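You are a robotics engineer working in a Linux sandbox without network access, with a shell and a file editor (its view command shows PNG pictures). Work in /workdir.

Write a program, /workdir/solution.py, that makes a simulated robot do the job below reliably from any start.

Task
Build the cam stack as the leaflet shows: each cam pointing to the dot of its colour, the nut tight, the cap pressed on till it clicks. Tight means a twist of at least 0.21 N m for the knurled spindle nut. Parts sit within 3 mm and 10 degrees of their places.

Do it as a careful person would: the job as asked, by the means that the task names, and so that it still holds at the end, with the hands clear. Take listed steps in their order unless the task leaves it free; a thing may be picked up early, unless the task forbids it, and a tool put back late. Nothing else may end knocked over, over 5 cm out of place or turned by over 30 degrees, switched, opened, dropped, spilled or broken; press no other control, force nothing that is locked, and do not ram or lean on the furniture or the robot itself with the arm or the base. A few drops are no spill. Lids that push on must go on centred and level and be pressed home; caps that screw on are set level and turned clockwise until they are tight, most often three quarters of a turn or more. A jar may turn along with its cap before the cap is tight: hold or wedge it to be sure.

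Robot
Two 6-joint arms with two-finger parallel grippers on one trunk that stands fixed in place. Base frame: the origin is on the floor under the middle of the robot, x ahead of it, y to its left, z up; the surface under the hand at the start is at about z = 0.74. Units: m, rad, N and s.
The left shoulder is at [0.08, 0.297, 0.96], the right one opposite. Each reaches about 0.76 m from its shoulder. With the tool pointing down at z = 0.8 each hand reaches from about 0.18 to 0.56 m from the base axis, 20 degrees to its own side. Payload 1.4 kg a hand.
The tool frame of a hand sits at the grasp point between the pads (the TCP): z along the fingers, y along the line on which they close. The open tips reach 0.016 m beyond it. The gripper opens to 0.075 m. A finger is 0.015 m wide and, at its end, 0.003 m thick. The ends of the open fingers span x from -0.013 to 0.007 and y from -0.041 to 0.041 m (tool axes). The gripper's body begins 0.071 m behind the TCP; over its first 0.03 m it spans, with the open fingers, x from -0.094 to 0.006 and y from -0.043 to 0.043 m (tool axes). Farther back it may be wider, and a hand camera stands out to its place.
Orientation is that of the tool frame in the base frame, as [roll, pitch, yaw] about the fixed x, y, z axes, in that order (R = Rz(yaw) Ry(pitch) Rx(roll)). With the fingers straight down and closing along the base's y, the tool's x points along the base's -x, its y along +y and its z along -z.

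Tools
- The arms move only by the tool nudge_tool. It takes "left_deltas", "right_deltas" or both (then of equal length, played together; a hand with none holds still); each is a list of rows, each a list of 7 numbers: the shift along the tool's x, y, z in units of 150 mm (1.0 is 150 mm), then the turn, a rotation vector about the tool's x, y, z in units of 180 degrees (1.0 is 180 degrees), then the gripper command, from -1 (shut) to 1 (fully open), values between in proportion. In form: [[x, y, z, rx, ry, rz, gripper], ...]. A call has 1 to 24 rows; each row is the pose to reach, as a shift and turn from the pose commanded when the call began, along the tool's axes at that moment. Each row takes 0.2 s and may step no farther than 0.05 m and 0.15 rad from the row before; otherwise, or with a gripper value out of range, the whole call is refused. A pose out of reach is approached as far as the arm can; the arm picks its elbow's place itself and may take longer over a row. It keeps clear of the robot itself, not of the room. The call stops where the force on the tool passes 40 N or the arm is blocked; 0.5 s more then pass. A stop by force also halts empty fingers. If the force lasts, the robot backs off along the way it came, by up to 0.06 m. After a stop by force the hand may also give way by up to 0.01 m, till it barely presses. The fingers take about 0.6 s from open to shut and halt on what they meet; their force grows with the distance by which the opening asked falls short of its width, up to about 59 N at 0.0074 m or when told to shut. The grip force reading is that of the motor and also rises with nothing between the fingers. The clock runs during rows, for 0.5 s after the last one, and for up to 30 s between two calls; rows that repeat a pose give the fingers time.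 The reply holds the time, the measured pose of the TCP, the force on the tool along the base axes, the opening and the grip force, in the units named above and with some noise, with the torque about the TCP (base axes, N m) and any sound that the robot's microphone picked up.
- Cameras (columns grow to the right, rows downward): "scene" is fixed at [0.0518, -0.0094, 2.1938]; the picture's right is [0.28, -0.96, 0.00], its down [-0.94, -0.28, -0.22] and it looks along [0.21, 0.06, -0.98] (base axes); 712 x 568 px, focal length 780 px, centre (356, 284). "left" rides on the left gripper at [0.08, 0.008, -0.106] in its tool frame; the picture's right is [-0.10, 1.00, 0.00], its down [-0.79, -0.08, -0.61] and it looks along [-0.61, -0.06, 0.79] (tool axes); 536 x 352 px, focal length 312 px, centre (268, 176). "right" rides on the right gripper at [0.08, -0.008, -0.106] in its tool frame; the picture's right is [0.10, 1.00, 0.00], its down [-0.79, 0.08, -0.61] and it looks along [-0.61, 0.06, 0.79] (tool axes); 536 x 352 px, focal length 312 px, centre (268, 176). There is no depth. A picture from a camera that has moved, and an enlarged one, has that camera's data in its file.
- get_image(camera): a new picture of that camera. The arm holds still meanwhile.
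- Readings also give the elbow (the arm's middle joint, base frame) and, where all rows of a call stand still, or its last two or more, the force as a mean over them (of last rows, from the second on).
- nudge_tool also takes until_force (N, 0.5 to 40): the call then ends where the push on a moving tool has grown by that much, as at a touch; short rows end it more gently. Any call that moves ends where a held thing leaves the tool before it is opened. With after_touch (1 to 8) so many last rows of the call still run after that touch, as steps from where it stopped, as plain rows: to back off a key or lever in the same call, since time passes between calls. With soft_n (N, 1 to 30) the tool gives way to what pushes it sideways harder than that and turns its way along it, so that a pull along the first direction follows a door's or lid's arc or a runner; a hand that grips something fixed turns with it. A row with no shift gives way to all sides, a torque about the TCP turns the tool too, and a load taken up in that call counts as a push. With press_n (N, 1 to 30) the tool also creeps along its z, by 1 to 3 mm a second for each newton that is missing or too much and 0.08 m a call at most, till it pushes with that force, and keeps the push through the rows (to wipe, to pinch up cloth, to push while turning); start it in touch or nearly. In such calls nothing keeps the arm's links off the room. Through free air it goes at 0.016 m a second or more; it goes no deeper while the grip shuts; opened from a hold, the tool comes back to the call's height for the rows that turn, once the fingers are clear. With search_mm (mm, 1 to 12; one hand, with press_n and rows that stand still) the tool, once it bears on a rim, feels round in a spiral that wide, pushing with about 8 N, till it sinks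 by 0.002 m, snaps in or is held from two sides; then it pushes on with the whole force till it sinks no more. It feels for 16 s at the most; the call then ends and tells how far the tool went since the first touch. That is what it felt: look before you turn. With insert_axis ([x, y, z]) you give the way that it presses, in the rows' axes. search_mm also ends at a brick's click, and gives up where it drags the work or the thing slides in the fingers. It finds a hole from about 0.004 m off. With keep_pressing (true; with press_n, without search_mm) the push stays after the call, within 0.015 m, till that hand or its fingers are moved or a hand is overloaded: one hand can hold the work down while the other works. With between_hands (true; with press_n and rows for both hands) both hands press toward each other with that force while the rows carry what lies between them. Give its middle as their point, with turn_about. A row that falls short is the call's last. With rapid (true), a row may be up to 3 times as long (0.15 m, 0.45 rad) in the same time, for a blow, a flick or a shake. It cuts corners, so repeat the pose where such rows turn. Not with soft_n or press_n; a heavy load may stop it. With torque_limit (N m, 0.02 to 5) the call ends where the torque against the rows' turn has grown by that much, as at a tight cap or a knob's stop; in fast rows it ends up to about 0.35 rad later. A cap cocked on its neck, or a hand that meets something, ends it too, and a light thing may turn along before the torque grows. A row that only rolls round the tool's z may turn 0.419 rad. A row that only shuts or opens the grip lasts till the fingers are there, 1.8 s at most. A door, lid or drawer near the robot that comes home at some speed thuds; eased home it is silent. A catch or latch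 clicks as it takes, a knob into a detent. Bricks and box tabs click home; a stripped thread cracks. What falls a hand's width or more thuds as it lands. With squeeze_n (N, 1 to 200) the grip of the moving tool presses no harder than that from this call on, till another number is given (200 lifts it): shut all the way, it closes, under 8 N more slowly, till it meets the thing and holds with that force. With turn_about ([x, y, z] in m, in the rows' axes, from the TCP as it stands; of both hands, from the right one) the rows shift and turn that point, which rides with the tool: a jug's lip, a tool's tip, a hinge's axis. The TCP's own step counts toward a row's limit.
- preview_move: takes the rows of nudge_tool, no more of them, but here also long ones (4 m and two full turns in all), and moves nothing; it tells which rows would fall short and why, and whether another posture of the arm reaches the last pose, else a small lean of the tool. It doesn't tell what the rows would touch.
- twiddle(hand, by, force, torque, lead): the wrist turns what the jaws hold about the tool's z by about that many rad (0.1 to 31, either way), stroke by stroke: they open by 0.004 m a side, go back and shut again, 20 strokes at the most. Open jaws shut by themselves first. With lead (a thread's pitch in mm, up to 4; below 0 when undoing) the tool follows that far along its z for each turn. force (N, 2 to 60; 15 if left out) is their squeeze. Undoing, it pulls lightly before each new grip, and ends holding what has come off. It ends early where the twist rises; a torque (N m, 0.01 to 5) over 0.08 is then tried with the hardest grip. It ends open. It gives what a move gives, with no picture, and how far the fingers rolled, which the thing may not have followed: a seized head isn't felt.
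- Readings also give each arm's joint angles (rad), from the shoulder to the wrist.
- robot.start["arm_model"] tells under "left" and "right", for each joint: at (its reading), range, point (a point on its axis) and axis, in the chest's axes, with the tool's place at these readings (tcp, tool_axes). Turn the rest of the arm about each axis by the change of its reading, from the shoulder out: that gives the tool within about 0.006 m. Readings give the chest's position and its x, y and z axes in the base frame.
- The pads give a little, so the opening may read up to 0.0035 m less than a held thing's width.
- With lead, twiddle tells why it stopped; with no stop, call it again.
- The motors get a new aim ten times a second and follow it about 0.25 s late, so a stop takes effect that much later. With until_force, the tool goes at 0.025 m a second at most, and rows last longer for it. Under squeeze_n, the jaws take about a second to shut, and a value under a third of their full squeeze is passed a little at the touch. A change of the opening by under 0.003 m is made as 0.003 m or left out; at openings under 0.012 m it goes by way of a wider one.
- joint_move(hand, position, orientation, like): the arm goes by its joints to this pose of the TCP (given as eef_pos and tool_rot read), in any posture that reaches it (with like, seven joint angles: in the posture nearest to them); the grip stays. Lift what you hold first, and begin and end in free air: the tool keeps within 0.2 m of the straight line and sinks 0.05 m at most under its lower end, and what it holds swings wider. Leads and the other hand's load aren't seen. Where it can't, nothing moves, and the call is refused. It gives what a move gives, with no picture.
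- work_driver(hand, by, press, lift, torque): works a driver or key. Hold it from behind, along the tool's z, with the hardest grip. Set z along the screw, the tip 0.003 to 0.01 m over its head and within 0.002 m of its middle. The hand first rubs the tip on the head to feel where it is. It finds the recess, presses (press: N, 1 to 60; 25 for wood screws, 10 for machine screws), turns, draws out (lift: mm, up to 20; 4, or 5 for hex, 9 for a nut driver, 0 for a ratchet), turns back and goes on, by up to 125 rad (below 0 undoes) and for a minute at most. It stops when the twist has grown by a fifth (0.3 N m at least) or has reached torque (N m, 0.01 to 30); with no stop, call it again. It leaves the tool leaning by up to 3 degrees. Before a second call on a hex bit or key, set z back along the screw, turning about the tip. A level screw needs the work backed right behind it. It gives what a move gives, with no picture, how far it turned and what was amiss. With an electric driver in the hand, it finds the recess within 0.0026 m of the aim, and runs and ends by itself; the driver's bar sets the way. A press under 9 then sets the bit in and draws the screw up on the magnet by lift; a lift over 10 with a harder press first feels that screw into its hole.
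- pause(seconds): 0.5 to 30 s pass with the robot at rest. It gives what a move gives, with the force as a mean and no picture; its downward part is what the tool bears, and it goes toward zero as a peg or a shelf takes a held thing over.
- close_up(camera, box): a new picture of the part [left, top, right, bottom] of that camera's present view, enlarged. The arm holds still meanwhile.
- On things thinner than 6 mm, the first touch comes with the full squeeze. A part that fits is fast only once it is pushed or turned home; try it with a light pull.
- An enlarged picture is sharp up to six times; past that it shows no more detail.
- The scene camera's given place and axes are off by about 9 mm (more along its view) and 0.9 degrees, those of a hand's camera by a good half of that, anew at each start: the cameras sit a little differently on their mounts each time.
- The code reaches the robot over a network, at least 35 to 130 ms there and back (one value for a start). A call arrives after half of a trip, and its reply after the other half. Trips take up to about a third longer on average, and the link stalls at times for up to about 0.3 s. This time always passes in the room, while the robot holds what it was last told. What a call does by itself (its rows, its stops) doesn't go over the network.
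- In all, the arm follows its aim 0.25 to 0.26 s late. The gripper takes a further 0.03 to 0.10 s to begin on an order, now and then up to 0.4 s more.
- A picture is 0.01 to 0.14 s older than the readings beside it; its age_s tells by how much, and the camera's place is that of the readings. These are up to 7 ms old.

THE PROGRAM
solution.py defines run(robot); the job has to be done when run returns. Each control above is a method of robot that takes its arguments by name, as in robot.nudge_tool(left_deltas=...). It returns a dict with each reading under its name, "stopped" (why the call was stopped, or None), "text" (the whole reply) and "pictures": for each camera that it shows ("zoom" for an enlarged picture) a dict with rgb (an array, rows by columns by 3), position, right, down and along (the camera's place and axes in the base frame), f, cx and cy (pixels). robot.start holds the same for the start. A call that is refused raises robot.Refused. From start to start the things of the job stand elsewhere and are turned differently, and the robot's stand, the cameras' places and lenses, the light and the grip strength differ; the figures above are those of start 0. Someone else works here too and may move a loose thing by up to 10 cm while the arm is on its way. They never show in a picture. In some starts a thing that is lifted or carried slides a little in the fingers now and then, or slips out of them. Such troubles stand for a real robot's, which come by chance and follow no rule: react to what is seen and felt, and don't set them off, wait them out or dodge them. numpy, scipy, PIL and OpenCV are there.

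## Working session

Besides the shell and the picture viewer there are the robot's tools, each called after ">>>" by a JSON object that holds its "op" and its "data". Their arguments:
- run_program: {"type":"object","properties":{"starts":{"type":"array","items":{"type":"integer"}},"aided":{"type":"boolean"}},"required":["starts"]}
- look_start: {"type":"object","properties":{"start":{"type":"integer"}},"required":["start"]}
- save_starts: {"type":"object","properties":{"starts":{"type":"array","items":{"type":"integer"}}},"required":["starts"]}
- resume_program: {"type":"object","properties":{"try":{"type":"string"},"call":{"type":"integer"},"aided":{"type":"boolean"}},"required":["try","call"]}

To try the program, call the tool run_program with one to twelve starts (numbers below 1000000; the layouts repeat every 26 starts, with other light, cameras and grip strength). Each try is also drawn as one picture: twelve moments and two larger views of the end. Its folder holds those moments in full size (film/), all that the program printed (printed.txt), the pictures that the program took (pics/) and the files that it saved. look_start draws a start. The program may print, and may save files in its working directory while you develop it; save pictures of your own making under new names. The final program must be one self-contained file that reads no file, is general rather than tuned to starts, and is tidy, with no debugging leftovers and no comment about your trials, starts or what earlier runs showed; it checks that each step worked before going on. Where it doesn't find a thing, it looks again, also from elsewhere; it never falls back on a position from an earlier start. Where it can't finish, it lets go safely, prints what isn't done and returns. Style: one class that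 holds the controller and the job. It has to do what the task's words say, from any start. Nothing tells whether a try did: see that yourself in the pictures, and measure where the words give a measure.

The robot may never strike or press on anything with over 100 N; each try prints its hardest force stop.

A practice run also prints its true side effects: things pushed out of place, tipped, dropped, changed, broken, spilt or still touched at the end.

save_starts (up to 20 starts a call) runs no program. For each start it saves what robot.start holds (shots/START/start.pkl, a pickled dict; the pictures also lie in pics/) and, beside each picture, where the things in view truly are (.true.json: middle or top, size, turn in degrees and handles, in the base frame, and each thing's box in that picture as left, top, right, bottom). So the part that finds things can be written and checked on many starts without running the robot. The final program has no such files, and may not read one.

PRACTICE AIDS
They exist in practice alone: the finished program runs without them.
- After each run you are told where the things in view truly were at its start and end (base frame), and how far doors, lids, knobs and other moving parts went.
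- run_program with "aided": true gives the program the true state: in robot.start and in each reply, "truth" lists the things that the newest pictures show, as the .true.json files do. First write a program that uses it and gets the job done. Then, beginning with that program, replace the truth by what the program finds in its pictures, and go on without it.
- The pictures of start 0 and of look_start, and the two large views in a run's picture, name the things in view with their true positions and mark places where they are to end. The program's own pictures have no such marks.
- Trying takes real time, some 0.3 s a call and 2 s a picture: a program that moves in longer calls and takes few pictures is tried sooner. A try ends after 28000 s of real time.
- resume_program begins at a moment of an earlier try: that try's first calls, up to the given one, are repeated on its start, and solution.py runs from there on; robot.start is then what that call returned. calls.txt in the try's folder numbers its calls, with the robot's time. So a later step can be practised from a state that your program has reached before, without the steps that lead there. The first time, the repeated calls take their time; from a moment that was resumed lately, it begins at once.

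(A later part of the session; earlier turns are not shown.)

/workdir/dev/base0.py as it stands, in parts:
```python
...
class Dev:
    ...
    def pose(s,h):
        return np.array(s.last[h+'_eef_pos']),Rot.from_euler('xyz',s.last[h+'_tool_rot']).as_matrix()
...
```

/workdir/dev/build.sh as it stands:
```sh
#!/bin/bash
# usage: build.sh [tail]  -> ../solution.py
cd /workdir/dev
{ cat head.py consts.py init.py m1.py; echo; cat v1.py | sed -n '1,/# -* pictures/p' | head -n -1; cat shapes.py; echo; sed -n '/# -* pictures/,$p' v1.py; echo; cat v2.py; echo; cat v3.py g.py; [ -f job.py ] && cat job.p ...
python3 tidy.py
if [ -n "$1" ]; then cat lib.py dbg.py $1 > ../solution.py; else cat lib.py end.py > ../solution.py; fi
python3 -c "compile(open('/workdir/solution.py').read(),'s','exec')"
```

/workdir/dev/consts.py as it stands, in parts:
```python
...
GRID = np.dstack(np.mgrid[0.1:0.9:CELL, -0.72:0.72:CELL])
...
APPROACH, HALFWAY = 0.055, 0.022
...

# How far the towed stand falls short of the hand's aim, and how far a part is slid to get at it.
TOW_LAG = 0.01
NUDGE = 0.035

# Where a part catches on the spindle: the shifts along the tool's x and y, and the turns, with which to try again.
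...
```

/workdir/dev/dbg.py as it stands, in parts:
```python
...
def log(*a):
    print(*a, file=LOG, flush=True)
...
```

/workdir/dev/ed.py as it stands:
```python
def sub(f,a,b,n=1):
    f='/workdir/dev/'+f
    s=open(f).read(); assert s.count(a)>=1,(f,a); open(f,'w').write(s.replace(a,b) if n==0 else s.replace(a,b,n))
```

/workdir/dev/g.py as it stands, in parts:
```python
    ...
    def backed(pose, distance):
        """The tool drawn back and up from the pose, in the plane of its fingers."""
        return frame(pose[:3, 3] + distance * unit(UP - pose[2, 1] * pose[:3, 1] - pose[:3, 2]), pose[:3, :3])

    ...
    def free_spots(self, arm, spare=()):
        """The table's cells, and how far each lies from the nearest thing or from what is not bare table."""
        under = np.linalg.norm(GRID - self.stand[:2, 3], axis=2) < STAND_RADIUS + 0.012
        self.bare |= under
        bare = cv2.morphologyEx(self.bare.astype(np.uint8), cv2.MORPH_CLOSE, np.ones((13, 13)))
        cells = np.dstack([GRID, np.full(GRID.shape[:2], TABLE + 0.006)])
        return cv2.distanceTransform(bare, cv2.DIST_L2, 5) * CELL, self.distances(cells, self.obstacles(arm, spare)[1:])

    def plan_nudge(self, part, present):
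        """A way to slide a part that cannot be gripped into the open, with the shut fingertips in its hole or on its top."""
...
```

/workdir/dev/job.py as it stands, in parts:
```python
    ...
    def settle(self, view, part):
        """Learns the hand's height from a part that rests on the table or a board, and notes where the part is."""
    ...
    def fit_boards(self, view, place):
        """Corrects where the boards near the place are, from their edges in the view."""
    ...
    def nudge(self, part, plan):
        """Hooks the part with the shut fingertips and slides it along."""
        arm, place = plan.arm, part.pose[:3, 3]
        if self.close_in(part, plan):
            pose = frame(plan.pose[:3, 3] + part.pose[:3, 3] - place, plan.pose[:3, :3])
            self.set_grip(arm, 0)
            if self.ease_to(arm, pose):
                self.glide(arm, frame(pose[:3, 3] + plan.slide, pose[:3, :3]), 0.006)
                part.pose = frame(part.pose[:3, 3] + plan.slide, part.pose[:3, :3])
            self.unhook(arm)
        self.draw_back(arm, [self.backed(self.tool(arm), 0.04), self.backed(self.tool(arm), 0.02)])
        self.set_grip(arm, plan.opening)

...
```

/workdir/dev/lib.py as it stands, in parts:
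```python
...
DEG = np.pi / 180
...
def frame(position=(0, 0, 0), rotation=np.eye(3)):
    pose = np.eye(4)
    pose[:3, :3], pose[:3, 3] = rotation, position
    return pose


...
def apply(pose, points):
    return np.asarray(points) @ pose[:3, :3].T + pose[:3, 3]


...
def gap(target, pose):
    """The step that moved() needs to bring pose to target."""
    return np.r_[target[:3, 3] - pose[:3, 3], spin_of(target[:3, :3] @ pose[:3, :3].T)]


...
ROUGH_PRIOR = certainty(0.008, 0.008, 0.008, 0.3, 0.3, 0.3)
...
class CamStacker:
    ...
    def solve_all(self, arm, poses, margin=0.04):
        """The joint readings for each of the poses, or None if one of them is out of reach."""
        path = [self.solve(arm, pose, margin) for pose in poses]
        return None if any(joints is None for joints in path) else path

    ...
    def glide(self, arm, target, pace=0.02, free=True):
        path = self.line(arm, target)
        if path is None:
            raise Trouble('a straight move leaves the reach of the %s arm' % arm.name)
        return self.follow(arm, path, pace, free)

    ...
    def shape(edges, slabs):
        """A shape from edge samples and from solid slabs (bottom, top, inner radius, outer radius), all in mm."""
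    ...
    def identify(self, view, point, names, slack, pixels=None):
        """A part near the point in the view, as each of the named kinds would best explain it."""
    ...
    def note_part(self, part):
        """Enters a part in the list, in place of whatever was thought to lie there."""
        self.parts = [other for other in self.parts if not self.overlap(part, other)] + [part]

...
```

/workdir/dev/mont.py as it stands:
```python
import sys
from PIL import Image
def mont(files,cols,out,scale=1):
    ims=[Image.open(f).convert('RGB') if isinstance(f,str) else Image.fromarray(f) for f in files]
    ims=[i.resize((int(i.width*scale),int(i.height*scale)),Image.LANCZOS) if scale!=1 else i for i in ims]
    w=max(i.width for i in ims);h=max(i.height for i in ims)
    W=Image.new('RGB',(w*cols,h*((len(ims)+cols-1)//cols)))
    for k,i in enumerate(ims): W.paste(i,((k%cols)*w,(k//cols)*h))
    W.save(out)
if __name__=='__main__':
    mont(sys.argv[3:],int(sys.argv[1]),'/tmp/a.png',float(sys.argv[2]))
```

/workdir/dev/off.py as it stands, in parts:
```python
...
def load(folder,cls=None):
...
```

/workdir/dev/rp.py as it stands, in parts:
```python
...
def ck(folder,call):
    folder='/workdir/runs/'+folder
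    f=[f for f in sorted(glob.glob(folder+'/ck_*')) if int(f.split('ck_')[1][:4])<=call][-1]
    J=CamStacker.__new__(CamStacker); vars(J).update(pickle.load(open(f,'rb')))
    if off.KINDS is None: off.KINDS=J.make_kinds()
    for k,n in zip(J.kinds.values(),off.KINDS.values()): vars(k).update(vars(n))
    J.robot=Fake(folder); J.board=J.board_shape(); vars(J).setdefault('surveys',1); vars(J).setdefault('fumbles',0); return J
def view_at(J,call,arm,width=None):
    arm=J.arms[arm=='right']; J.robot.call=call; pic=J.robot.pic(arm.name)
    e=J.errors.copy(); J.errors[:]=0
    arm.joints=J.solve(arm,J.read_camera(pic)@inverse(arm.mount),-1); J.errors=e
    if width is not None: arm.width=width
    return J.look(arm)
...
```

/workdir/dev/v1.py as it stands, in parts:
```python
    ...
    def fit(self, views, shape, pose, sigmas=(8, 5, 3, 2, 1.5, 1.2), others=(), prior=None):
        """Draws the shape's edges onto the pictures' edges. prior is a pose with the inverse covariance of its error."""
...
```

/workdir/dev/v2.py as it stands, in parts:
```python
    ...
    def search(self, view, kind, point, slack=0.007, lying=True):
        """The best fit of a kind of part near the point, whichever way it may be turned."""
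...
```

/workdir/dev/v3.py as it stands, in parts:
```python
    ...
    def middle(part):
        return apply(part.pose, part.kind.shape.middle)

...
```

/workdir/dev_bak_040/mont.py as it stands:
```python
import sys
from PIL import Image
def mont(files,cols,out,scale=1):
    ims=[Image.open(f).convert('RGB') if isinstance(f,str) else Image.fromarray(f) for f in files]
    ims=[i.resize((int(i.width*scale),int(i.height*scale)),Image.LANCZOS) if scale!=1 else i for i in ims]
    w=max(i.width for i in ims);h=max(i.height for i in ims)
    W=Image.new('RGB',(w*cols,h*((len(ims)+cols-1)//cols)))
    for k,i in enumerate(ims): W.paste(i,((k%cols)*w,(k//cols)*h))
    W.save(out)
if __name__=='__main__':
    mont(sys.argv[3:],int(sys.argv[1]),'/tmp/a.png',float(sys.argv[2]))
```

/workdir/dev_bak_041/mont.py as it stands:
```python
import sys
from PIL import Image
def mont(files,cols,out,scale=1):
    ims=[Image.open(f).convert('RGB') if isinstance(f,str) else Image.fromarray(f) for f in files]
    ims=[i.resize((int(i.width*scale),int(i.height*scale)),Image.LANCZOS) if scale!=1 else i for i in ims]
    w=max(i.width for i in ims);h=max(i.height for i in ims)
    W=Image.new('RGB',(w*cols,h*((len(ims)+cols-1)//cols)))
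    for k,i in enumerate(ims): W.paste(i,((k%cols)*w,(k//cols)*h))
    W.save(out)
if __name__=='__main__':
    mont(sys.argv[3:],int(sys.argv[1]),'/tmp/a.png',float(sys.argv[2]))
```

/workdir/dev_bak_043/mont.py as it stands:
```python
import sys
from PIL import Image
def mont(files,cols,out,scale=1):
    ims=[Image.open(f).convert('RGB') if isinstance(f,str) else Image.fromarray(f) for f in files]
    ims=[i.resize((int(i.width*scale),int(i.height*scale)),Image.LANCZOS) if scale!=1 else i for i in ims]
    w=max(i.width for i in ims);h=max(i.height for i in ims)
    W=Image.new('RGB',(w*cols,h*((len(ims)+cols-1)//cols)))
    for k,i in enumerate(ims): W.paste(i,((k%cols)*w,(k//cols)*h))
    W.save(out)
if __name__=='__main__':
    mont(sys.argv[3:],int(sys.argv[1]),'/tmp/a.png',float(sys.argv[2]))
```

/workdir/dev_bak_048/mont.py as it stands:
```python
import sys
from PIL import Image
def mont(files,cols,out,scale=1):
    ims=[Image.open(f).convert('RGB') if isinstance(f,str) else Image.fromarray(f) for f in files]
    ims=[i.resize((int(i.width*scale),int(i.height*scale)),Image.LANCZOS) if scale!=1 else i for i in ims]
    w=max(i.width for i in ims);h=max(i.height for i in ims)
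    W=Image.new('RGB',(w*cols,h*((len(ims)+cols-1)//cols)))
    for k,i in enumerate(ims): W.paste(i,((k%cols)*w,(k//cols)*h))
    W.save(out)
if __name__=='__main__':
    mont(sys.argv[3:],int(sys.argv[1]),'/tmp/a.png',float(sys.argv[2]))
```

```bash
cd /workdir/dev && sed -n 276,370p v3.py; sed -n 60,122p v2.py; sed -n 120,125p v3.py
```

```text
    def overhang(self, place):
        """How far the place lies outside the nearest board; below zero over one."""
        return min([(np.abs(apply(inverse(board), place)[:2]) - BOARD[:2]).max() for board in self.boards], default=1.0)

    def set_down(self, view, kind, pose):
        """The pose shifted along the line of sight until the part rests on the table or on a board."""
        sight, lowest = unit(pose[:3, 3] - view.pose[:3, 3]), apply(pose, kind.shape.points)[:, 2].min()
        options = []
        for height, side in ((TABLE, -1), (TABLE + 2 * BOARD[2], 1)):
            shift = sight * (height - lowest) / min(sight[2], -0.1)
            options.append((np.linalg.norm(shift) + 1.5 * max(side * (self.overhang(pose[:3, 3] + shift) - 0.004), 0), shift))
        return moved(pose, np.r_[min(options, key=lambda option: option[0])[1], 0, 0, 0])

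    def identify(self, view, point, names, slack, pixels=None):
        """A part near the point in the view, as each of the named kinds would best explain it."""
        guesses = {}
        for name in names:
            kind = self.kinds[name]
            found = self.search(view, kind, point, slack)
            pose = self.set_down(view, kind, found.pose)
            afloat = np.linalg.norm(pose[:3, 3] - found.pose[:3, 3]) / np.linalg.norm(point - view.pose[:3, 3])
            covered = 1 if pixels is None else self.silhouette(view, apply(found.pose, kind.shape.points), 1)[pixels].mean()
            tint = self.tint_of(view, kind, found.pose)
            likely = covered * np.exp(-(afloat / 0.2) ** 2) * self.colour_match(name, tint)
            merit = found.merit * found.score * found.seen ** 2 * likely
            guesses[name] = Record(kind=kind, pose=pose, merit=merit, tint=tint, found=found)
        best = max(guesses.values(), key=lambda guess: guess.merit * guess.kind.shape.span ** 0.25)
        return Record(**vars(best), guesses=guesses)

    @staticmethod
    def colour_match(name, tint):
        """How well a tint suits a colour of cam or a kind of part, from 0 to 1."""
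        strength = np.linalg.norm(tint)
        if name in ('white', 'cap'):
            return 1 / (1 + (strength / 0.22) ** 4)
        if name in HUES:
            return np.exp(-(wrap(heading(tint) - HUES[name]) / (35 * DEG)) ** 2) / (1 + (0.2 / (strength + 1e-6)) ** 4)
        return 1.0 if name == 'cam' else 1 - 0.25 / (1 + (strength / 0.11) ** 6)

    def tint_of(self, view, kind, pose):
        """The colour of the more vivid of the surfaces that a part shows, leaving out those that glare if it can."""
        points = kind.shape.points[self.visible(kind.shape, pose, view.pose[:3, 3])[0]]
        points = points[np.linalg.norm(points[:, :2], axis=1) > 0.9 * kind.radius] * [0.8, 0.8, 1]
        pixels = np.clip(np.rint(self.project(view, apply(pose, points))).astype(int), 0, view.size - 1)
        colours = view.smooth[pixels[:, 1], pixels[:, 0]]
        matt = colours.max(axis=1) < 248
        colours = colours[matt] if matt.mean() > 0.03 else colours
        tints = self.chroma(colours[colours.max(axis=1) >= 0.6 * np.percentile(colours.max(axis=1), 80)]) - view.arm.cast
        strength = np.linalg.norm(tints, axis=1)
        return np.median(tints[strength >= np.percentile(strength, 30)], axis=0)

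    @staticmethod
    def middle(part):
        return apply(part.pose, part.kind.shape.middle)

    def note_part(self, part):
        """Enters a part in the list, in place of whatever was thought to lie there."""
        self.parts = [other for other in self.parts if not self.overlap(part, other)] + [part]

    def overlap(self, part, other):
        apart = np.linalg.norm((self.middle(part) - self.middle(other))[:2])
        return apart < 0.75 * (part.kind.shape.span + other.kind.shape.span)

    def list_parts(self, views):
        """Notes the loose parts that the views show, each from the view that shows it best."""
        spots = [spot for view in views for spot in self.blobs(view)]
        spots.sort(key=lambda spot: spot.dark + np.linalg.norm(spot.point - spot.view.pose[:3, 3]) - 2 * spot.size)
        parts, kept = [], []
        for spot in spots:
            sight = unit(spot.point - spot.view.pose[:3, 3])
            near = [part.merit for part in parts
                    if np.linalg.norm(np.cross(self.middle(part) - spot.point, sight)) < part.kind.shape.span + 0.003]
            if sum(near) < (0.55 if spot.dark else 0.7):
                names = ['ring', 'sleeve', 'nut'] + ['cam'] * int(spot.size > 0.022) + ['cap'] * spot.pale
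                slack = 0.013 if spot.dark or spot.size > 0.06 else 0.008
                parts.append(self.identify(spot.view, spot.point, ['cap'] if spot.dark else names, slack, spot.pixels))
        for part in sorted(parts, key=lambda part: -part.merit):
            if part.merit > 0.3 and not any(self.overlap(part, other) for other in kept):
                kept.append(part)
                self.note_part(part)

    def allot(self):
        """For each step that is still to do, the listed part that best suits it, or None."""
        names = ORDER[len(self.stacked):]
        suits = np.zeros((len(names), len(self.parts)))
        for (row, name), (column, part) in itertools.product(enumerate(names), enumerate(self.parts)):
            guess = part.guesses.get('cam' if name in DOTS else name)
            if guess is not None:
                suits[row, column] = guess.merit * (self.colour_match(name, guess.tint) if name in DOTS else 1)
        allotted = [None] * len(names)
        for row, column in zip(*linear_sum_assignment(-suits)):
            if suits[row, column] > 0.2:
                allotted[row] = part = self.parts[column]
                vars(part).update(vars(part.guesses['cam' if names[row] in DOTS else names[row]]))
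        return allotted
        return result

    @staticmethod
    def steadiness(pose):
        """Most parts lie level or stand on edge; a leaning one is less likely."""
        lean = np.arccos(min(abs(pose[2, 2]), 1))
        return 0.72 + 0.28 * np.exp(-(min(lean, np.pi / 2 - lean) / (12 * DEG)) ** 4)

    def search(self, view, kind, point, slack=0.007, lying=True):
        """The best fit of a kind of part near the point, whichever way it may be turned."""
        scale = 26 / kind.shape.span
        span = int(slack * scale) + 1
        patch = self.patch(view, point, scale, 32 + span)
        maps = np.array([cv2.dilate(level, np.ones((2, 2))) for level in self.edge_maps(patch.rgb)])
        maps = np.where(cv2.erode(patch.free.astype(np.uint8), np.ones((5, 5))), maps, np.float32(0.15))
        stock = kind.templates
        pixels = stock.points * scale + patch.centre + 0.5
        scores = [self.slide(maps, pixels[k:k + 200], stock.normals[k:k + 200], span) for k in range(0, len(pixels), 200)]
        scores = np.concatenate(scores).reshape(len(pixels), -1)
        merit = scores.max(axis=1) * stock.merit
        turns = patch.pose[:3, :3] @ stock.turns
        level = np.abs(turns[:, 2, 2]) > np.cos(13 * DEG)
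        fits = []
        for attempt in range(5):
            k = np.argmax(merit * level if attempt == 0 else merit)
            shift = np.array(np.unravel_index(scores[k].argmax(), (2 * span + 1,) * 2))[::-1] - span
            middle = patch.pose[:3, 3] + self.ray(patch, patch.centre + shift) * patch.f / scale
            pose = frame(middle - turns[k] @ kind.shape.middle, turns[k])
            fits.append(self.fit([patch], kind.shape, pose, (2, 1.5, 1.2), prior=(pose, ROUGH_PRIOR)))
            fits[-1].merit = stock.merit[k]
            same = turns[:, :, 2] @ turns[k, :, 2]
            same = np.abs(same) if kind.flips else same
            same = np.minimum(same, turns[:, :, 0] @ turns[k, :, 0]) if kind.keyed else same
            merit = np.where(same > np.cos(18 * DEG), 0, merit)
        ratio = max(view.f / patch.f, 1)
        fits.sort(key=lambda found: -found.score * found.merit * self.steadiness(found.pose) ** lying)
        way = unit(point - view.pose[:3, 3])
        axis = fits[0].pose[:3, 2]
        mirrored = moved(fits[0].pose, np.r_[0, 0, 0, spin_of(turn_onto(axis, axis - 2 * (axis @ way) * way))])
        if abs(axis @ way) < 0.4:
            fits[2] = Record(pose=mirrored, merit=fits[0].merit)
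        finer, sigmas = [], (1.5 * ratio, ratio, 1.5, 1.2)
        for rough in fits[:3]:
            finer.append(self.fit([view], kind.shape, rough.pose, sigmas, prior=(rough.pose, ROUGH_PRIOR)))
            finer[-1].merit = rough.merit * self.steadiness(finer[-1].pose) ** lying
        return max(finer, key=lambda found: found.score * found.merit)

    def make_kinds(self):
        """Each kind of part: its radius, half its height, the band of its side that is gripped, and its symmetry."""
        half_globe = [(polar, 0) for polar in (0, 14, 27, 39, 50, 60, 70, 80, 89)]
        globe = half_globe + [(180 - polar, 0) for polar, _ in half_globe]
        every_side = [(polar, azimuth) for polar, _ in half_globe
                      for azimuth in np.linspace(0, 360, int(1 + 17 * np.sin(polar * DEG)), endpoint=False)]
        kinds = {}
        for name, shape, radius, half, band, views in (
                ('cam', self.cam_shape(), 0.018, 0.0045, (-0.0045, 0.0045), every_side),
                ('ring', self.tube_shape(12, 8.2, 4.5), 0.012, 0.0045, (-0.0045, 0.0045), half_globe),
                ('sleeve', self.tube_shape(9, 4.25, 7), 0.009, 0.007, (-0.007, 0.007), half_globe),
                ('nut', self.nut_shape(), 0.016, 0.0075, (-0.0025, 0.0075), globe),
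                ('cap', self.cap_shape(), 0.015, 0.011, (-0.003, 0.0085), globe)):
            kinds[name] = Record(name=name, shape=shape, radius=radius, half=half, band=band, keyed=name == 'cam',
                                 flips=views is not globe, templates=self.make_templates(shape, views))
        return kinds

    @staticmethod
    def chroma(colours):
        level = np.log(colours + 8)
        return np.stack([0.866 * (level[..., 0] - level[..., 2]), level[..., 1] - (level[..., 0] + level[..., 2]) / 2], axis=-1)
```

```bash
cd /workdir/dev && cat > u1.py <<'E'
from rp import *
import collections
T=collections.defaultdict(set)
for f in sorted(glob.glob('/workdir/runs/04[1-69]_start*/ck_*.pkl')):
    if not f.endswith(('0.pkl','h.pkl','1.pkl','3.pkl','7.pkl')): continue
    try: st=pickle.load(open(f,'rb'))
    except Exception as e: continue
    recs=list(st['parts'])+[a.held for a in st['arms'] if a.held is not None]
    for p in recs:
        if p.tint is None: continue
        m=getattr(p,'merit',1.0)
        if m>0.62: T[p.kind.name].add((round(float(p.tint[0]),3),round(float(p.tint[1]),3),f.split('/')[3][4:],round(float(m),2)))
pickle.dump(dict(T),open('/tmp/tints.pkl','wb'))
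for k,v in T.items():
    a=np.array([x[:2] for x in v]); print(k,len(a),'x pct',np.percentile(a[:,0],[0,1,5,50,95,100]).round(2).tolist(),'y',np.percentile(a[:,1],[0,1,5,50,95,99,100]).round(2).tolist())
a=np.array([x[:2] for x in T['cam']]); b=a[a[:,0]<-0.25]; print('blue',len(b),np.percentile(b[:,0],[0,5,50,95,100]).round(2).tolist())
E
python3 u1.py; cat > u2.py <<'E'
from rp import *
np.set_printoptions(precision=2)
for call in (343,345,347,453,511,519,531,564):
    J=ck('049_start193',call); v=view_at(J,call,'left',0.03)
    p=J.identify(v,np.array([0.605,0.483,0.76]),J.kinds,0.02)
    print(call,' '.join('%s %.2f %s'%(n,g.merit,g.tint) for n,g in p.guesses.items() if n!='cap'))
E
python3 u2.py
```

```text
cam 1036 x pct [-0.81, -0.79, -0.63, 0.4, 1.16, 1.33] y [-0.47, -0.45, -0.42, 0.01, 0.51, 0.58, 0.7]
ring 885 x pct [0.08, 0.12, 0.18, 0.63, 0.75, 0.8] y [0.0, 0.03, 0.06, 0.16, 0.21, 0.25, 0.28]
sleeve 186 x pct [0.09, 0.12, 0.22, 0.71, 0.86, 0.92] y [-0.02, -0.02, -0.02, 0.01, 0.08, 0.11, 0.15]
nut 178 x pct [0.12, 0.16, 0.35, 0.69, 0.8, 0.82] y [0.07, 0.08, 0.14, 0.18, 0.2, 0.22, 0.22]
cap 153 x pct [0.06, 0.06, 0.07, 0.09, 0.15, 0.19] y [-0.01, -0.01, -0.0, 0.01, 0.04, 0.04, 0.05]
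blue 148 [-0.81, -0.8, -0.61, -0.33, -0.26]
343 cam 0.53 [-0.49 -0.09] ring 0.56 [-0.54 -0.08] sleeve 0.46 [-0.51 -0.06] nut 0.40 [-0.52 -0.08]
345 cam 0.22 [0.02 0.17] ring 0.41 [-0.53 -0.06] sleeve 0.46 [-0.38  0.01] nut 0.37 [-0.49 -0.04]
347 cam 0.23 [-0.    0.16] ring 0.39 [-0.63 -0.06] sleeve 0.32 [-0.63 -0.05] nut 0.39 [-0.61 -0.07]
453 cam 0.43 [-0.24 -0.01] ring 0.57 [-0.48 -0.08] sleeve 0.15 [-0.23 -0.08] nut 0.27 [-0.48 -0.08]
511 cam 0.23 [0.01 0.01] ring 0.35 [-0.63 -0.07] sleeve 0.32 [-0.7  -0.06] nut 0.35 [-0.6  -0.07]
519 cam 0.27 [0.01 0.14] ring 0.37 [-0.61 -0.06] sleeve 0.42 [-0.54 -0.05] nut 0.41 [-0.62 -0.06]
531 cam 0.57 [-0.5  -0.08] ring 0.45 [-0.5  -0.05] sleeve 0.46 [-0.25  0.07] nut 0.35 [-0.47 -0.07]
564 cam 0.58 [-0.5  -0.08] ring 0.42 [-0.53 -0.06] sleeve 0.48 [-0.05  0.15] nut 0.32 [-0.42 -0.03]
```

```bash
cd /workdir/dev && cat > u3.py <<'E'
from rp import *
np.set_printoptions(precision=2,suppress=True)
last=None; ims=[]
for call in (343,345,347,453,455,511,513,519,521,531,564):
    J=ck('049_start193',call); v=view_at(J,call,'left',0.03); k=J.kinds['cam']
    p=J.identify(v,np.array([0.605,0.483,0.76]),['cam'],0.02)
    s=''
    if last is not None:
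        for sig in ((10,7,5,3,2,1.5,1.2),(16,10,7,5,3,2,1.5,1.2)):
            f=J.fit([v],k.shape,last,sig,[],(last,ROUGH_PRIOR)); s+=' | %.2f/%.2f %s'%(f.score,f.seen,gap(f.pose,last)*[1e3,1e3,1e3,57,57,57])
    else: last=p.pose; print(last)
    print(call,'%.2f score %.2f'%(p.merit,p.found.score),s)
E
python3 u3.py; sed -n 145,176p v1.py
```

```text
[[ 0.31 -0.94 -0.14  0.59]
 [ 0.07 -0.12  0.99  0.48]
 [-0.95 -0.32  0.03  0.77]
 [ 0.    0.    0.    1.  ]]
343 0.53 score 0.72 
345 0.22 score 0.27  | 0.71/1.00 [-1.94  2.16 -0.35  1.79 -3.62 -1.38] | 0.71/1.00 [-2.07  2.13 -0.29  1.86 -3.66 -1.37]
347 0.23 score 0.46  | 0.63/1.00 [ 1.45 -0.73  1.76  4.26  0.69  0.54] | 0.53/1.00 [ 1.59 -1.75  1.65  2.77 -1.1  -2.64]
453 0.43 score 0.65  | 0.39/1.00 [ 0.06  0.98 -2.25  3.26 -9.53  3.71] | 0.39/1.00 [ 0.22  0.95 -2.39  3.23 -9.68  3.76]
455 0.24 score 0.32  | 0.63/1.00 [ 1.78 -0.37  1.53  3.93  0.56  1.  ] | 0.63/1.00 [ 1.8  -0.38  1.52  3.8   0.53  1.08]
511 0.23 score 0.31  | 0.55/1.00 [ 1.18  0.06  1.28  1.51 -0.28 -1.18] | 0.56/1.00 [ 1.31  0.12  1.19  1.2  -0.49 -0.81]
513 0.21 score 0.35  | 0.49/1.00 [ 3.64 -2.12  2.48  3.45 -0.5  -0.97] | 0.48/1.00 [ 3.54 -2.28  2.52  1.96  0.57 -0.16]
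519 0.27 score 0.34  | 0.55/1.00 [ 4.8   1.27  2.93  1.86 -0.13 -2.4 ] | 0.54/1.00 [ 4.79  1.28  2.94  1.67 -0.2  -2.07]
521 0.32 score 0.48  | 0.12/1.00 [ 2.14 -1.    2.95  8.36  1.35  1.66] | 0.51/1.00 [ 5.97 -1.64  2.72  2.9  -1.36 -0.77]
531 0.57 score 0.73  | 0.51/1.00 [ 1.58  0.96 -0.88  2.05 -8.89 -3.44] | 0.51/1.00 [ 1.72  0.93 -0.93  1.53 -8.95 -3.23]
564 0.58 score 0.71  | 0.38/1.00 [ 0.4   2.78 -1.17  3.16 -6.7   3.17] | 0.60/1.00 [-2.41  3.74 -0.05  2.99 -8.31 -1.1 ]
    def fit(self, views, shape, pose, sigmas=(8, 5, 3, 2, 1.5, 1.2), others=(), prior=None):
        """Draws the shape's edges onto the pictures' edges. prior is a pose with the inverse covariance of its error."""
        found = Record(pose=pose, score=0.0, seen=0.0, info=np.zeros((6, 6)))
        for sigma in sigmas:
            sets = []
            for view in views:
                index, rim = self.visible(shape, pose, view.pose[:3, 3], others)
                pixels, normals, length, jacobian, inside = self.outline(view, shape, pose, index)
                if inside.sum() > 5:
                    offset, strength = self.edge_offsets(view, pixels[inside], normals[inside], sigma)
                    weight = np.minimum(length, 5) * np.where(rim, 1, 0.6 * shape.trust[index])
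                    sets.append(np.c_[jacobian[inside], offset, strength, weight[inside], normals[inside]])
                    found.seen = max(found.seen if len(sets) > 1 else 0, length[inside].sum() / length.sum())
            if not sets:
                return Record(pose=pose, score=0.0, seen=0.0, info=np.zeros((6, 6)))
            data = np.vstack(sets)
            jacobian, offset, strength, weight = data[:, :6], data[:, 6], data[:, 7], data[:, 8]
            damping = certainty(0.01, 0.01, 0.01, 0.3, 0.3, 0.3)
            step = np.zeros(6)
            for scale in (sigma, 0.7 * sigma, 0.5 * sigma, 0.5 * sigma):
                trust = weight * strength / (1 + ((offset - jacobian @ step) / scale) ** 2) ** 2 / (10 * sigma ** 2)
                found.info = (jacobian.T * trust) @ jacobian
                system, push = found.info + damping, jacobian.T @ (trust * offset)
                if prior is not None:
                    system, push = system + prior[1], push + prior[1] @ gap(prior[0], pose)
                step = np.linalg.solve(system, push)
            pose = found.pose = moved(pose, step)
            hits = strength * np.exp(-0.5 * ((offset - jacobian @ step) / 1.0) ** 2)
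            ways = weight[:, None] * (data[:, 9:] @ WAYS) ** 2 + 1e-9
            found.score = (hits @ ways / ways.sum(axis=0)).min()
        return found
```

```bash
cd /workdir/dev && sed -n 28,60p v2.py; grep -n "identify(\|\.search(" *.py | grep -E "^(job|g|v1|v2|v3|m1|dbg)\.py"
```

```text
        bins = np.rint(np.arctan2(normals[..., 1], normals[..., 0]) * 8 / np.pi).astype(int) % 8
        return windows[bins, corner[..., 1], corner[..., 0]].mean(axis=-3)

    def make_templates(self, shape, views):
        """The shape's edges as seen from each (elevation, azimuth), turned in the picture in steps of ten degrees."""
        turns, points, normals, lengths = [], [], [], []
        for polar, azimuth in views:
            rotation = rot_x(np.pi - polar * DEG) @ rot_z(-azimuth * DEG)
            index, rim = self.visible(shape, frame([0, 0, 0.3] - rotation @ shape.middle, rotation), np.zeros(3))
            tangents = (shape.tangents[index] @ rotation.T)[:, :2]
            trust = np.where(rim, 1, 0.6 * shape.trust[index])
            weight = np.cumsum(np.linalg.norm(tangents, axis=1) * shape.length[index] * trust)
            chosen = np.searchsorted(weight, (np.arange(56) + 0.5) / 56 * weight[-1])
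            for roll in np.arange(36) * 10 * DEG:
                turns.append(rot_z(roll) @ rotation)
                points.append(((shape.points[index[chosen]] - shape.middle) @ turns[-1].T)[:, :2])
                normals.append(tangents[chosen] @ rot_z(roll + np.pi / 2)[:2, :2].T)
                lengths.append(weight[-1])
        return Record(turns=np.array(turns), points=np.array(points), normals=np.array(normals),
                      merit=(np.array(lengths) / max(lengths)) ** 0.3)

    def patch(self, view, point, scale, half):
        """The view as a camera turned straight at the point would show it, at scale pixels to the metre."""
        eye = view.pose[:3, 3]
        pose = frame(eye, turn_onto(view.pose[:3, 2], point - eye) @ view.pose[:3, :3])
        turned = Record(pose=pose, f=scale * np.linalg.norm(point - eye), centre=np.array([half, half]))
        grid = np.dstack(np.mgrid[:2 * half + 1, :2 * half + 1][::-1])
        pixels = self.project(view, eye + self.ray(turned, grid)).astype(np.float32)
        source = cv2.GaussianBlur(view.rgb, (0, 0), max(0.4 * view.f / turned.f, 0.3))
        rgb = cv2.remap(source, pixels, None, cv2.INTER_LINEAR, borderMode=cv2.BORDER_REPLICATE)
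        result = self.make_view(dict(rgb=rgb, f=turned.f, cx=half + 0.5, cy=half + 0.5), pose)
        result.free = cv2.remap(view.free.astype(np.uint8), pixels, None, cv2.INTER_NEAREST) > 0
        return result
dbg.py:99:    def identify(s, view, point, names, slack, pixels=None):
dbg.py:100:        p = super().identify(view, point, names, slack, pixels)
job.py:84:        seen = self.identify(view, self.middle(part), self.kinds, 0.02)
job.py:157:            other = self.search(view, kind, apply(pose, kind.shape.middle), lying=view.arm.held is None)
v3.py:289:    def identify(self, view, point, names, slack, pixels=None):
v3.py:294:            found = self.search(view, kind, point, slack)
v3.py:351:                parts.append(self.identify(spot.view, spot.point, ['cap'] if spot.dark else names, slack, spot.pixels))
```

```bash
cd /workdir/dev && python3 - <<'E'
from ed import sub
sub('v2.py','''    def search(self, view, kind, point, slack=0.007, lying=True):
        """The best fit of a kind of part near the point, whichever way it may be turned."""''','''    def search(self, view, kind, point, slack=0.007, lying=True, former=None):
        """The best fit of a kind of part near the point, whichever way it may be turned; its former pose is tried as well."""''')
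sub('v2.py','''        finer, sigmas = [], (1.5 * ratio, ratio, 1.5, 1.2)
        for rough in fits[:3]:
''','''        fits, finer, sigmas = fits[:3], [], (1.5 * ratio, ratio, 1.5, 1.2)
        if former is not None:
            fits.append(self.fit([view], kind.shape, former, (14, 10, 7, 5, 3), prior=(former, ROUGH_PRIOR)))
            fits[-1].merit = stock.merit[np.abs(turns[:, :, 2] @ former[:3, 2]).argmax()]
        for rough in fits:
''')
sub('v3.py','''    def identify(self, view, point, names, slack, pixels=None):''','''    def identify(self, view, point, names, slack, pixels=None, listed=None):''')
sub('v3.py','''            found = self.search(view, kind, point, slack)
''','''            found = self.search(view, kind, point, slack, former=listed.pose if listed and listed.kind is kind else None)
''')
sub('v3.py','''        return 1.0 if name == 'cam' else 1 - 0.25 / (1 + (strength / 0.11) ** 6)''','''        brassy = (1 - 0.25 / (1 + (strength / 0.11) ** 6)) / (1 + np.exp(-(tint[0] + 0.17) / 0.04))
        return 1.0 if name == 'cam' else brassy''')
sub('job.py','''self.identify(view, self.middle(part), self.kinds, 0.02)''','''self.identify(view, self.middle(part), self.kinds, 0.02, listed=part)''')
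sub('dbg.py','''    def identify(s, view, point, names, slack, pixels=None):
        p = super().identify(view, point, names, slack, pixels)''','''    def identify(s, view, point, names, slack, pixels=None, listed=None):
        p = super().identify(view, point, names, slack, pixels, listed)''')
E
./build.sh s2.py; cat > u3.py <<'E'
from rp import *
np.set_printoptions(precision=2,suppress=True)
last=None; ims=[]
for call in (343,345,347,453,455,511,513,519,521,531,564):
    J=ck('049_start193',call); v=view_at(J,call,'left',0.03); k=J.kinds['cam']
    if last: last.kind=J.kinds[last.kind.name]
    p=J.identify(v,np.array([0.605,0.483,0.76]),J.kinds,0.02,listed=last)
    print(call,p.kind.name,' '.join('%s %.2f'%(n,g.merit) for n,g in p.guesses.items()),p.pose[:3,3]*1e3,p.pose[:3,2])
    if p.merit>0.42: last=p
E
python3 u3.py; ls ../runs/049_start199 | grep -E "^d04[1-9]|^d050" | tr '\n' ' '; sed -n '/def plan_nudge/,/^    def plan_[a-mo-z]/p' g.py
```

```text
343 cam cam 0.53 ring 0.00 sleeve 0.00 nut 0.00 cap 0.01 [589.65 477.35 769.78] [-0.14  0.99  0.03]
345 cam cam 0.56 ring 0.00 sleeve 0.00 nut 0.00 cap 0.00 [588.07 478.23 769.17] [-0.05  1.    0.02]
347 cam cam 0.54 ring 0.00 sleeve 0.00 nut 0.00 cap 0.00 [593.71 477.34 769.36] [-0.14  0.98  0.11]
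453 cam cam 0.43 ring 0.00 sleeve 0.03 nut 0.00 cap 0.00 [586.25 483.08 769.02] [0.01 1.   0.05]
455 cam cam 0.33 ring 0.00 sleeve 0.00 nut 0.00 cap 0.00 [594.37 482.01 768.86] [ 0.04  1.   -0.09]
511 cam cam 0.28 ring 0.00 sleeve 0.00 nut 0.00 cap 0.00 [592.44 482.46 769.56] [0.04 1.   0.09]
513 cam cam 0.21 ring 0.00 sleeve 0.00 nut 0.00 cap 0.01 [615.64 485.98 748.49] [-0.06 -0.22  0.97]
519 cam cam 0.27 ring 0.00 sleeve 0.00 nut 0.00 cap 0.00 [589.66 466.85 762.55] [ 0.2  -0.98  0.02]
521 cam cam 0.32 ring 0.00 sleeve 0.00 nut 0.00 cap 0.00 [588.34 463.27 770.09] [ 0.2  -0.98 -0.06]
531 cam cam 0.57 ring 0.00 sleeve 0.06 nut 0.00 cap 0.01 [592.84 480.66 769.24] [-0.19  0.98  0.07]
564 cam cam 0.62 ring 0.00 sleeve 0.46 nut 0.00 cap 0.00 [590.78 481.53 768.18] [-0.13  0.99  0.07]
d0410_ident.jpg d0412_ident.jpg d0415_refit.jpg d0426_ident.jpg d0432_ident.jpg d0435_refit.jpg d0446_ident.jpg d0453_ident.jpg d0456_refit.jpg d0467_ident.jpg d0474_ident.jpg d0477_refit.jpg d0487_ident.jpg d0493_ident.jpg d0496_refit.jpg d0506_ident.jpg d0509_ident.jpg     def plan_nudge(self, part, present):
        """A way to slide a part that cannot be gripped into the open, with the shut fingertips in its hole or on its top."""
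        centre, options = part.pose[:3, 3], []
        mouth = centre[2] + part.kind.half / max(abs(part.pose[2, 2]), 0.1)
        top = min(apply(part.pose, part.kind.shape.points)[:, 2].max(), mouth)
        near = np.abs(np.linalg.norm(GRID - centre[:2], axis=2) - NUDGE) < CELL
        for arm in self.arms:
            handy = np.abs(np.linalg.norm(GRID - SHOULDER[:2] * [1, arm.sign], axis=2) - 0.35)
            slide = np.r_[GRID[near][(np.minimum(*self.free_spots(arm, [part])) - 0.2 * handy)[near].argmax()] - centre[:2], 0]
            things = self.obstacles(arm, [part])
            for azimuth, tilt in itertools.product(np.arange(0, 360, 20) * DEG, np.arange(0, 46, 15) * DEG):
                rotation = aimed(azimuth, tilt)
                pose = frame([*centre[:2], top - 0.005] - rotation @ TIP, rotation)
                end = frame(pose[:3, 3] + slide, rotation)
                path = self.solve_all(arm, (self.backed(pose, APPROACH), pose, end, self.backed(end, APPROACH)), 0.07)
                if path is not None:
                    room = min(self.clearance(arm, path, things[1:], 0).min(), self.clearance(arm, path[:1], things, 0.03)[0])
                    cost = self.strain(arm, path[1]) + 2 * tilt + 0.003 / max(room, 1e-4) + self.change(arm, rotation, present)
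                    if room > 0.001:
                        options.append(Record(arm=arm, pose=pose, opening=0.03, hover=path[0], cost=cost, slide=slide))
        return min(options, key=lambda plan: plan.cost, default=None)

    def plan_stage(self, arm):
```

```bash
cd /workdir/dev && R=../runs/049_start199; python3 mont.py 3 1 $R/d0412_ident.jpg $R/d0415_refit.jpg $R/d0432_ident.jpg $R/d0435_refit.jpg $R/d0477_refit.jpg $R/d0496_refit.jpg; grep -E "^ *(41[3-9]|42[0-3]|43[3-9]|44[0-3]) " $R/calls.txt | cut -c1-200 | head -30
```

```text
413 752.9 s nudge_tool
414 754.4 s nudge_tool
415 754.5 s close_up
416 755.9 s nudge_tool
417 757.5 s nudge_tool
418 758.7 s nudge_tool
419 759.9 s nudge_tool
420 761.3 s nudge_tool
421 763.9 s nudge_tool
422 765.2 s nudge_tool
423 766.6 s nudge_tool
433 788.0 s nudge_tool
434 789.6 s nudge_tool
435 789.7 s close_up
436 791.1 s nudge_tool
437 792.5 s nudge_tool
438 793.9 s nudge_tool
439 795.0 s nudge_tool
440 796.4 s nudge_tool
441 798.8 s nudge_tool
442 800.2 s nudge_tool
443 801.6 s nudge_tool
```

View /tmp/a.png

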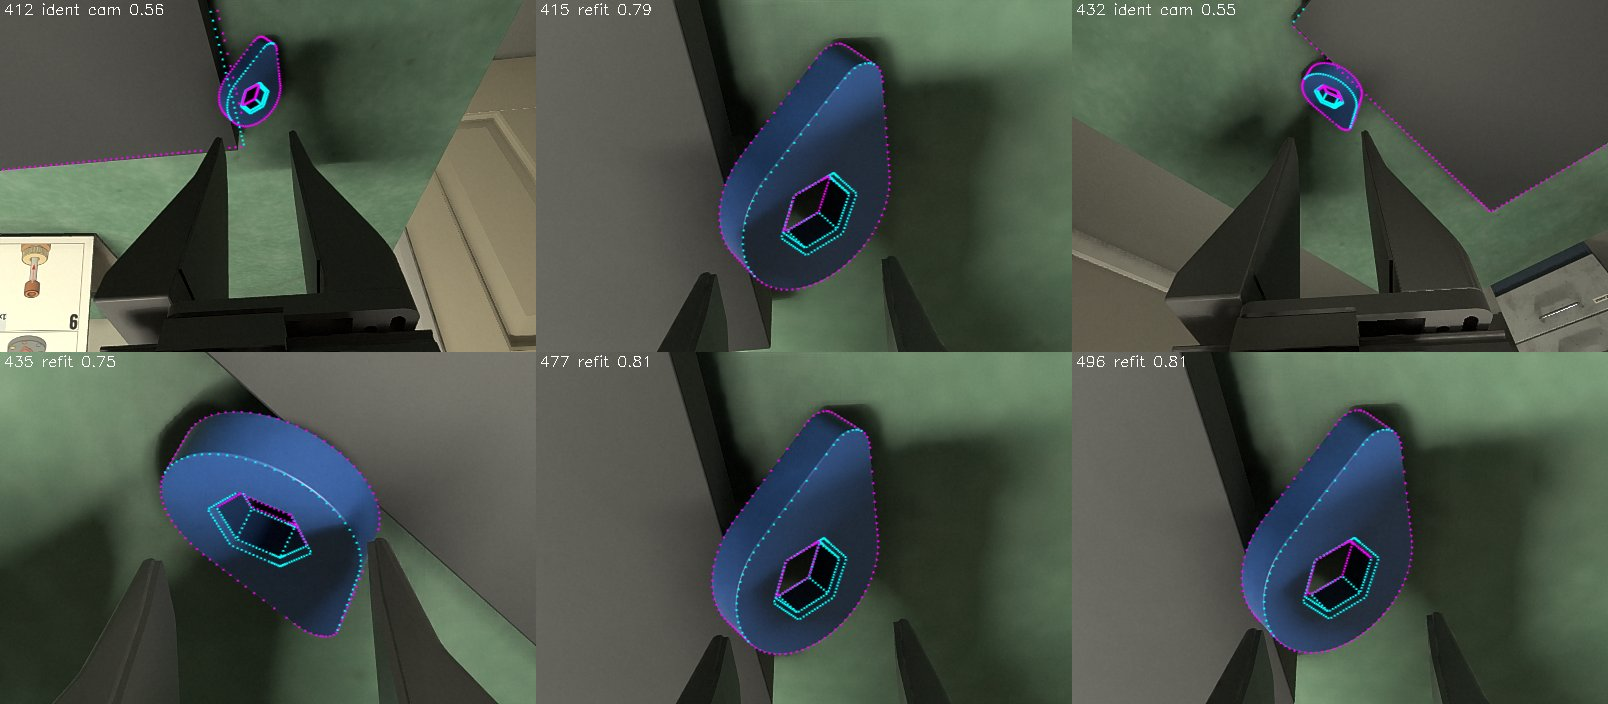

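```bash
cd /workdir/dev && grep -h -B1 "NUDGE" /workdir/runs/04[1-69]_start*/log.txt | grep identify | sed 's/.*tilt //' | sort -n | uniq -c | tr '\n' ';'; echo; for f in /workdir/runs/04[1-69]_start*/log.txt; do grep -B1 NUDGE $f | grep identify | awk -v f=$f '{t=$NF; if (t>12 && t<168) print f, $1, t}'; done; sed -n '/def glide/,/def trim/p' m1.py
```

```text
    def glide(self, arm, target, pace=0.02, free=True):
        path = self.line(arm, target)
        if path is None:
            raise Trouble('a straight move leaves the reach of the %s arm' % arm.name)
        return self.follow(arm, path, pace, free)

    def trim(self, arm, target, point, allowed, tries=4):
```

```bash
cd /workdir/runs && for f in 04[1-69]_start*/log.txt; do grep -E "identify|NUDGE" $f | grep -B1 NUDGE | grep identify | awk -v f=${f%/*} '{t=$NF; if (t>12 && t<168) printf "%s:%s:%s ", f, $1, t}'; done; echo; cat 04[1-69]_start*/log.txt | grep -c NUDGE
```

```text
041_start17:368:33 042_start76:359:34 042_start77:126:88 043_start102:353:35 044_start131:382:49 044_start131:402:49 045_start147:353:33 045_start147:372:33 045_start154:357:35 045_start154:375:32 046_start180:332:89 046_start180:383:35 049_start192:143:49 049_start193:521:87 049_start199:412:34 049_start199:432:34 049_start199:453:33 049_start199:474:37 049_start199:493:33 
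73
```

```bash
cd /workdir/dev && python3 - <<'E'
from ed import sub
sub('g.py','''        centre, options = part.pose[:3, 3], []
        mouth = centre[2] + part.kind.half / max(abs(part.pose[2, 2]), 0.1)
        top = min(apply(part.pose, part.kind.shape.points)[:, 2].max(), mouth)
''','''        centre, level, options = part.pose[:3, 3], abs(part.pose[2, 2]), []
        heights = apply(part.pose, part.kind.shape.points)[:, 2]
        top = min(heights.max(), centre[2] + part.kind.half / max(level, 0.1))
        sink = top - heights.min() - 2 * part.kind.half if level > 0.5 else 0
''')
sub('g.py','''            slide = np.r_[GRID[near][(np.minimum(*self.free_spots(arm, [part])) - 0.2 * handy)[near].argmax()] - centre[:2], 0]
''','''            spot = GRID[near][(np.minimum(*self.free_spots(arm, [part])) - 0.2 * handy)[near].argmax()]
            slide = np.r_[spot - centre[:2], -sink]
''')
sub('g.py','''                end = frame(pose[:3, 3] + slide, rotation)
                path = self.solve_all(arm, (self.backed(pose, APPROACH), pose, end, self.backed(end, APPROACH)), 0.07)
''','''                dip, end = (frame(pose[:3, 3] + slide * leg, rotation) for leg in LEGS)
                path = self.solve_all(arm, (self.backed(pose, APPROACH), pose, dip, end, self.backed(end, APPROACH)), 0.07)
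''')
sub('job.py','''                self.glide(arm, frame(pose[:3, 3] + plan.slide, pose[:3, :3]), 0.006)
''','''                for leg in LEGS:
                    self.glide(arm, frame(pose[:3, 3] + plan.slide * leg, pose[:3, :3]), 0.006)
''')
sub('consts.py','''# How far the towed stand falls short of the hand's aim, and how far a part is slid to get at it.
TOW_LAG = 0.01
NUDGE = 0.035
''','''# How far the towed stand falls short of the hand's aim, how far a part is slid to get at it, and the two legs of that
# slide, as shares of it along x, y and z: the fingertips go down with a part that leans before they take it away.
TOW_LAG = 0.01
NUDGE = 0.035
LEGS = np.array([[0.3, 0.3, 1], [1, 1, 1]])
''')
E
./build.sh s2.py; cat s3.py; cat s4.py; cat > u4.py <<'E'
from rp import *
np.set_printoptions(precision=1,suppress=True)
for folder,call in (('041_start17',368),('042_start76',359),('043_start102',353),('044_start131',382),('045_start147',353),('045_start154',357),('046_start180',383),('049_start192',143),('049_start199',412)):
    J=ck(folder,call); v=view_at(J,call,'left',0.03)
    line=[l for l in open('/workdir/runs/%s/log.txt'%folder) if 'NUDGE' in l and int(l.split()[0])>=call][0]
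    pt=np.array([float(x) for x in line.split('[')[1].split(']')[0].split()])/1e3
    J.fit_boards(v,pt)
    p=J.identify(v,pt,['cam'],0.02); J.settle(v,p); J.note_part(p)
    plan=J.plan_nudge(p,J.arms[0])
    print(folder,'%.2f'%p.merit,line.strip()[17:],'->',plan and ('cost %.1f tilt %.0f'%(plan.cost,np.arcsin(-plan.pose[2,0])/DEG),plan.slide*1e3))
E
python3 u4.py
```

```text
def run(robot):
    t0 = time.time()
    J = Dbg.restore(robot, '/workdir/runs/032_start6/ck_0582_12.pkl')
    try:
        J.verbose = True; arm = J.fetch(); J.measure_held(arm); J.checkpoint("held"); cost, yaw = J.plan_place(arm, arm.held.grasp, 0.06); J.place(arm, yaw)
    except Exception:
        print(traceback.format_exc()[-700:])
    print('stacked', len(J.stacked), 'real %.0f' % (time.time() - t0))
def run(robot):
    J = Dbg.restore(robot, '/workdir/runs/036_start22/ck_0507_9h.pkl')
    arm = J.arms[1]
    J.measure_held(arm)
    A = arm.joints.copy(); C = np.array([204, 666, 832, 1213, 1669, 218]) / 1e3; B = np.array([707, 294, 1510, 939, 1559, -35]) / 1e3
    D = (B + C) / 2; E = (A + C) / 2
    def show(tag):
        out = []
        for k in range(3):
            r = J.robot.get_image(camera='right'); m = (J.tool(arm) @ arm.held.grasp)[:3, 3]
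            t = min((np.array(t['centre']) for t in r['truth'] if 'ring' in t['name']), key=lambda c: np.linalg.norm(c - m))
            out.append(np.round((t - m) * 1e3)); q = arm.joints.copy()
            if k == 0: out.append(np.round((arm.aim - arm.joints) * 1e3)); f = J.reply['right_wrist_force']
            if k < 2: J.command('pause', seconds=1.0)
        log(tag, *out, f)
    show('start')
    for tag, path, pace in (('A>C', [C], .035), ('C>B', [B], .035), ('B>C', [C], .035), ('C>A', [A], .035), ('A>E', [E], .035), ('E>C>B', [C, B], .035), ('B>C>A', [C, A], .035), ('A>C>B slow', [C, B], .02), ('B>D', [D], .035), ('D>B', [B], .035)):
        q = arm.joints; full = []
        for p in path: full += list(np.linspace(q, p, 20)[1:]); q = p
        J.follow(arm, full, pace); show(tag)
041_start17 0.53 ft cost 1.0 tilt -0 [522.1 548.6 753.5] [-14.1  35.4   0. ] -> ('cost 1.0 tilt -0', array([-14.1,  35.5, -10. ]))
042_start76 0.59 ft cost 1.6 tilt 30 [595.9 416.4 758.5] [-15.9  35.6   0. ] -> ('cost 1.6 tilt 30', array([-11.9,  35.7, -15. ]))
043_start102 0.56 ft cost 1.8 tilt 30 [593.8 415.7 759.2] [-13.8  36.3   0. ] -> ('cost 1.8 tilt 30', array([-13.8,  36.5, -15.9]))
044_start131 0.53 ft cost 1.5 tilt -0 [421.4 388.1 756.5] [-13.4  35.9   0. ] -> ('cost 1.7 tilt -0', array([-12.9,  36.3, -14.4]))
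045_start147 0.53 ft cost 1.0 tilt -0 [519.5 551.4 753.6] [-11.5  36.6   0. ] -> ('cost 1.0 tilt -0', array([-11.5,  36.7, -10.2]))
045_start154 0.57 ft cost 2.0 tilt 30 [595.3 416.4 758.8] [-15.3  35.6   0. ] -> ('cost 2.2 tilt 30', array([-15.3,  35.5, -15.2]))
046_start180 0.55 ft cost 1.6 tilt 30 [595.2 416.7 759.2] [-15.2  35.3   0. ] -> ('cost 1.6 tilt 30', array([-15.5,  35.5, -15.9]))
049_start192 0.57 ft cost 0.9 tilt -0 [410.9 121.7 757. ] [  1.1 -37.7   0. ] -> ('cost 0.9 tilt -0', array([  1.1, -37.9, -15. ]))
049_start199 0.56 ft cost 1.5 tilt 15 [523.4 544.3 753.7] [-15.4  35.7   0. ] -> ('cost 1.1 tilt 15', array([-11.5,  35.9, -10.2]))
```

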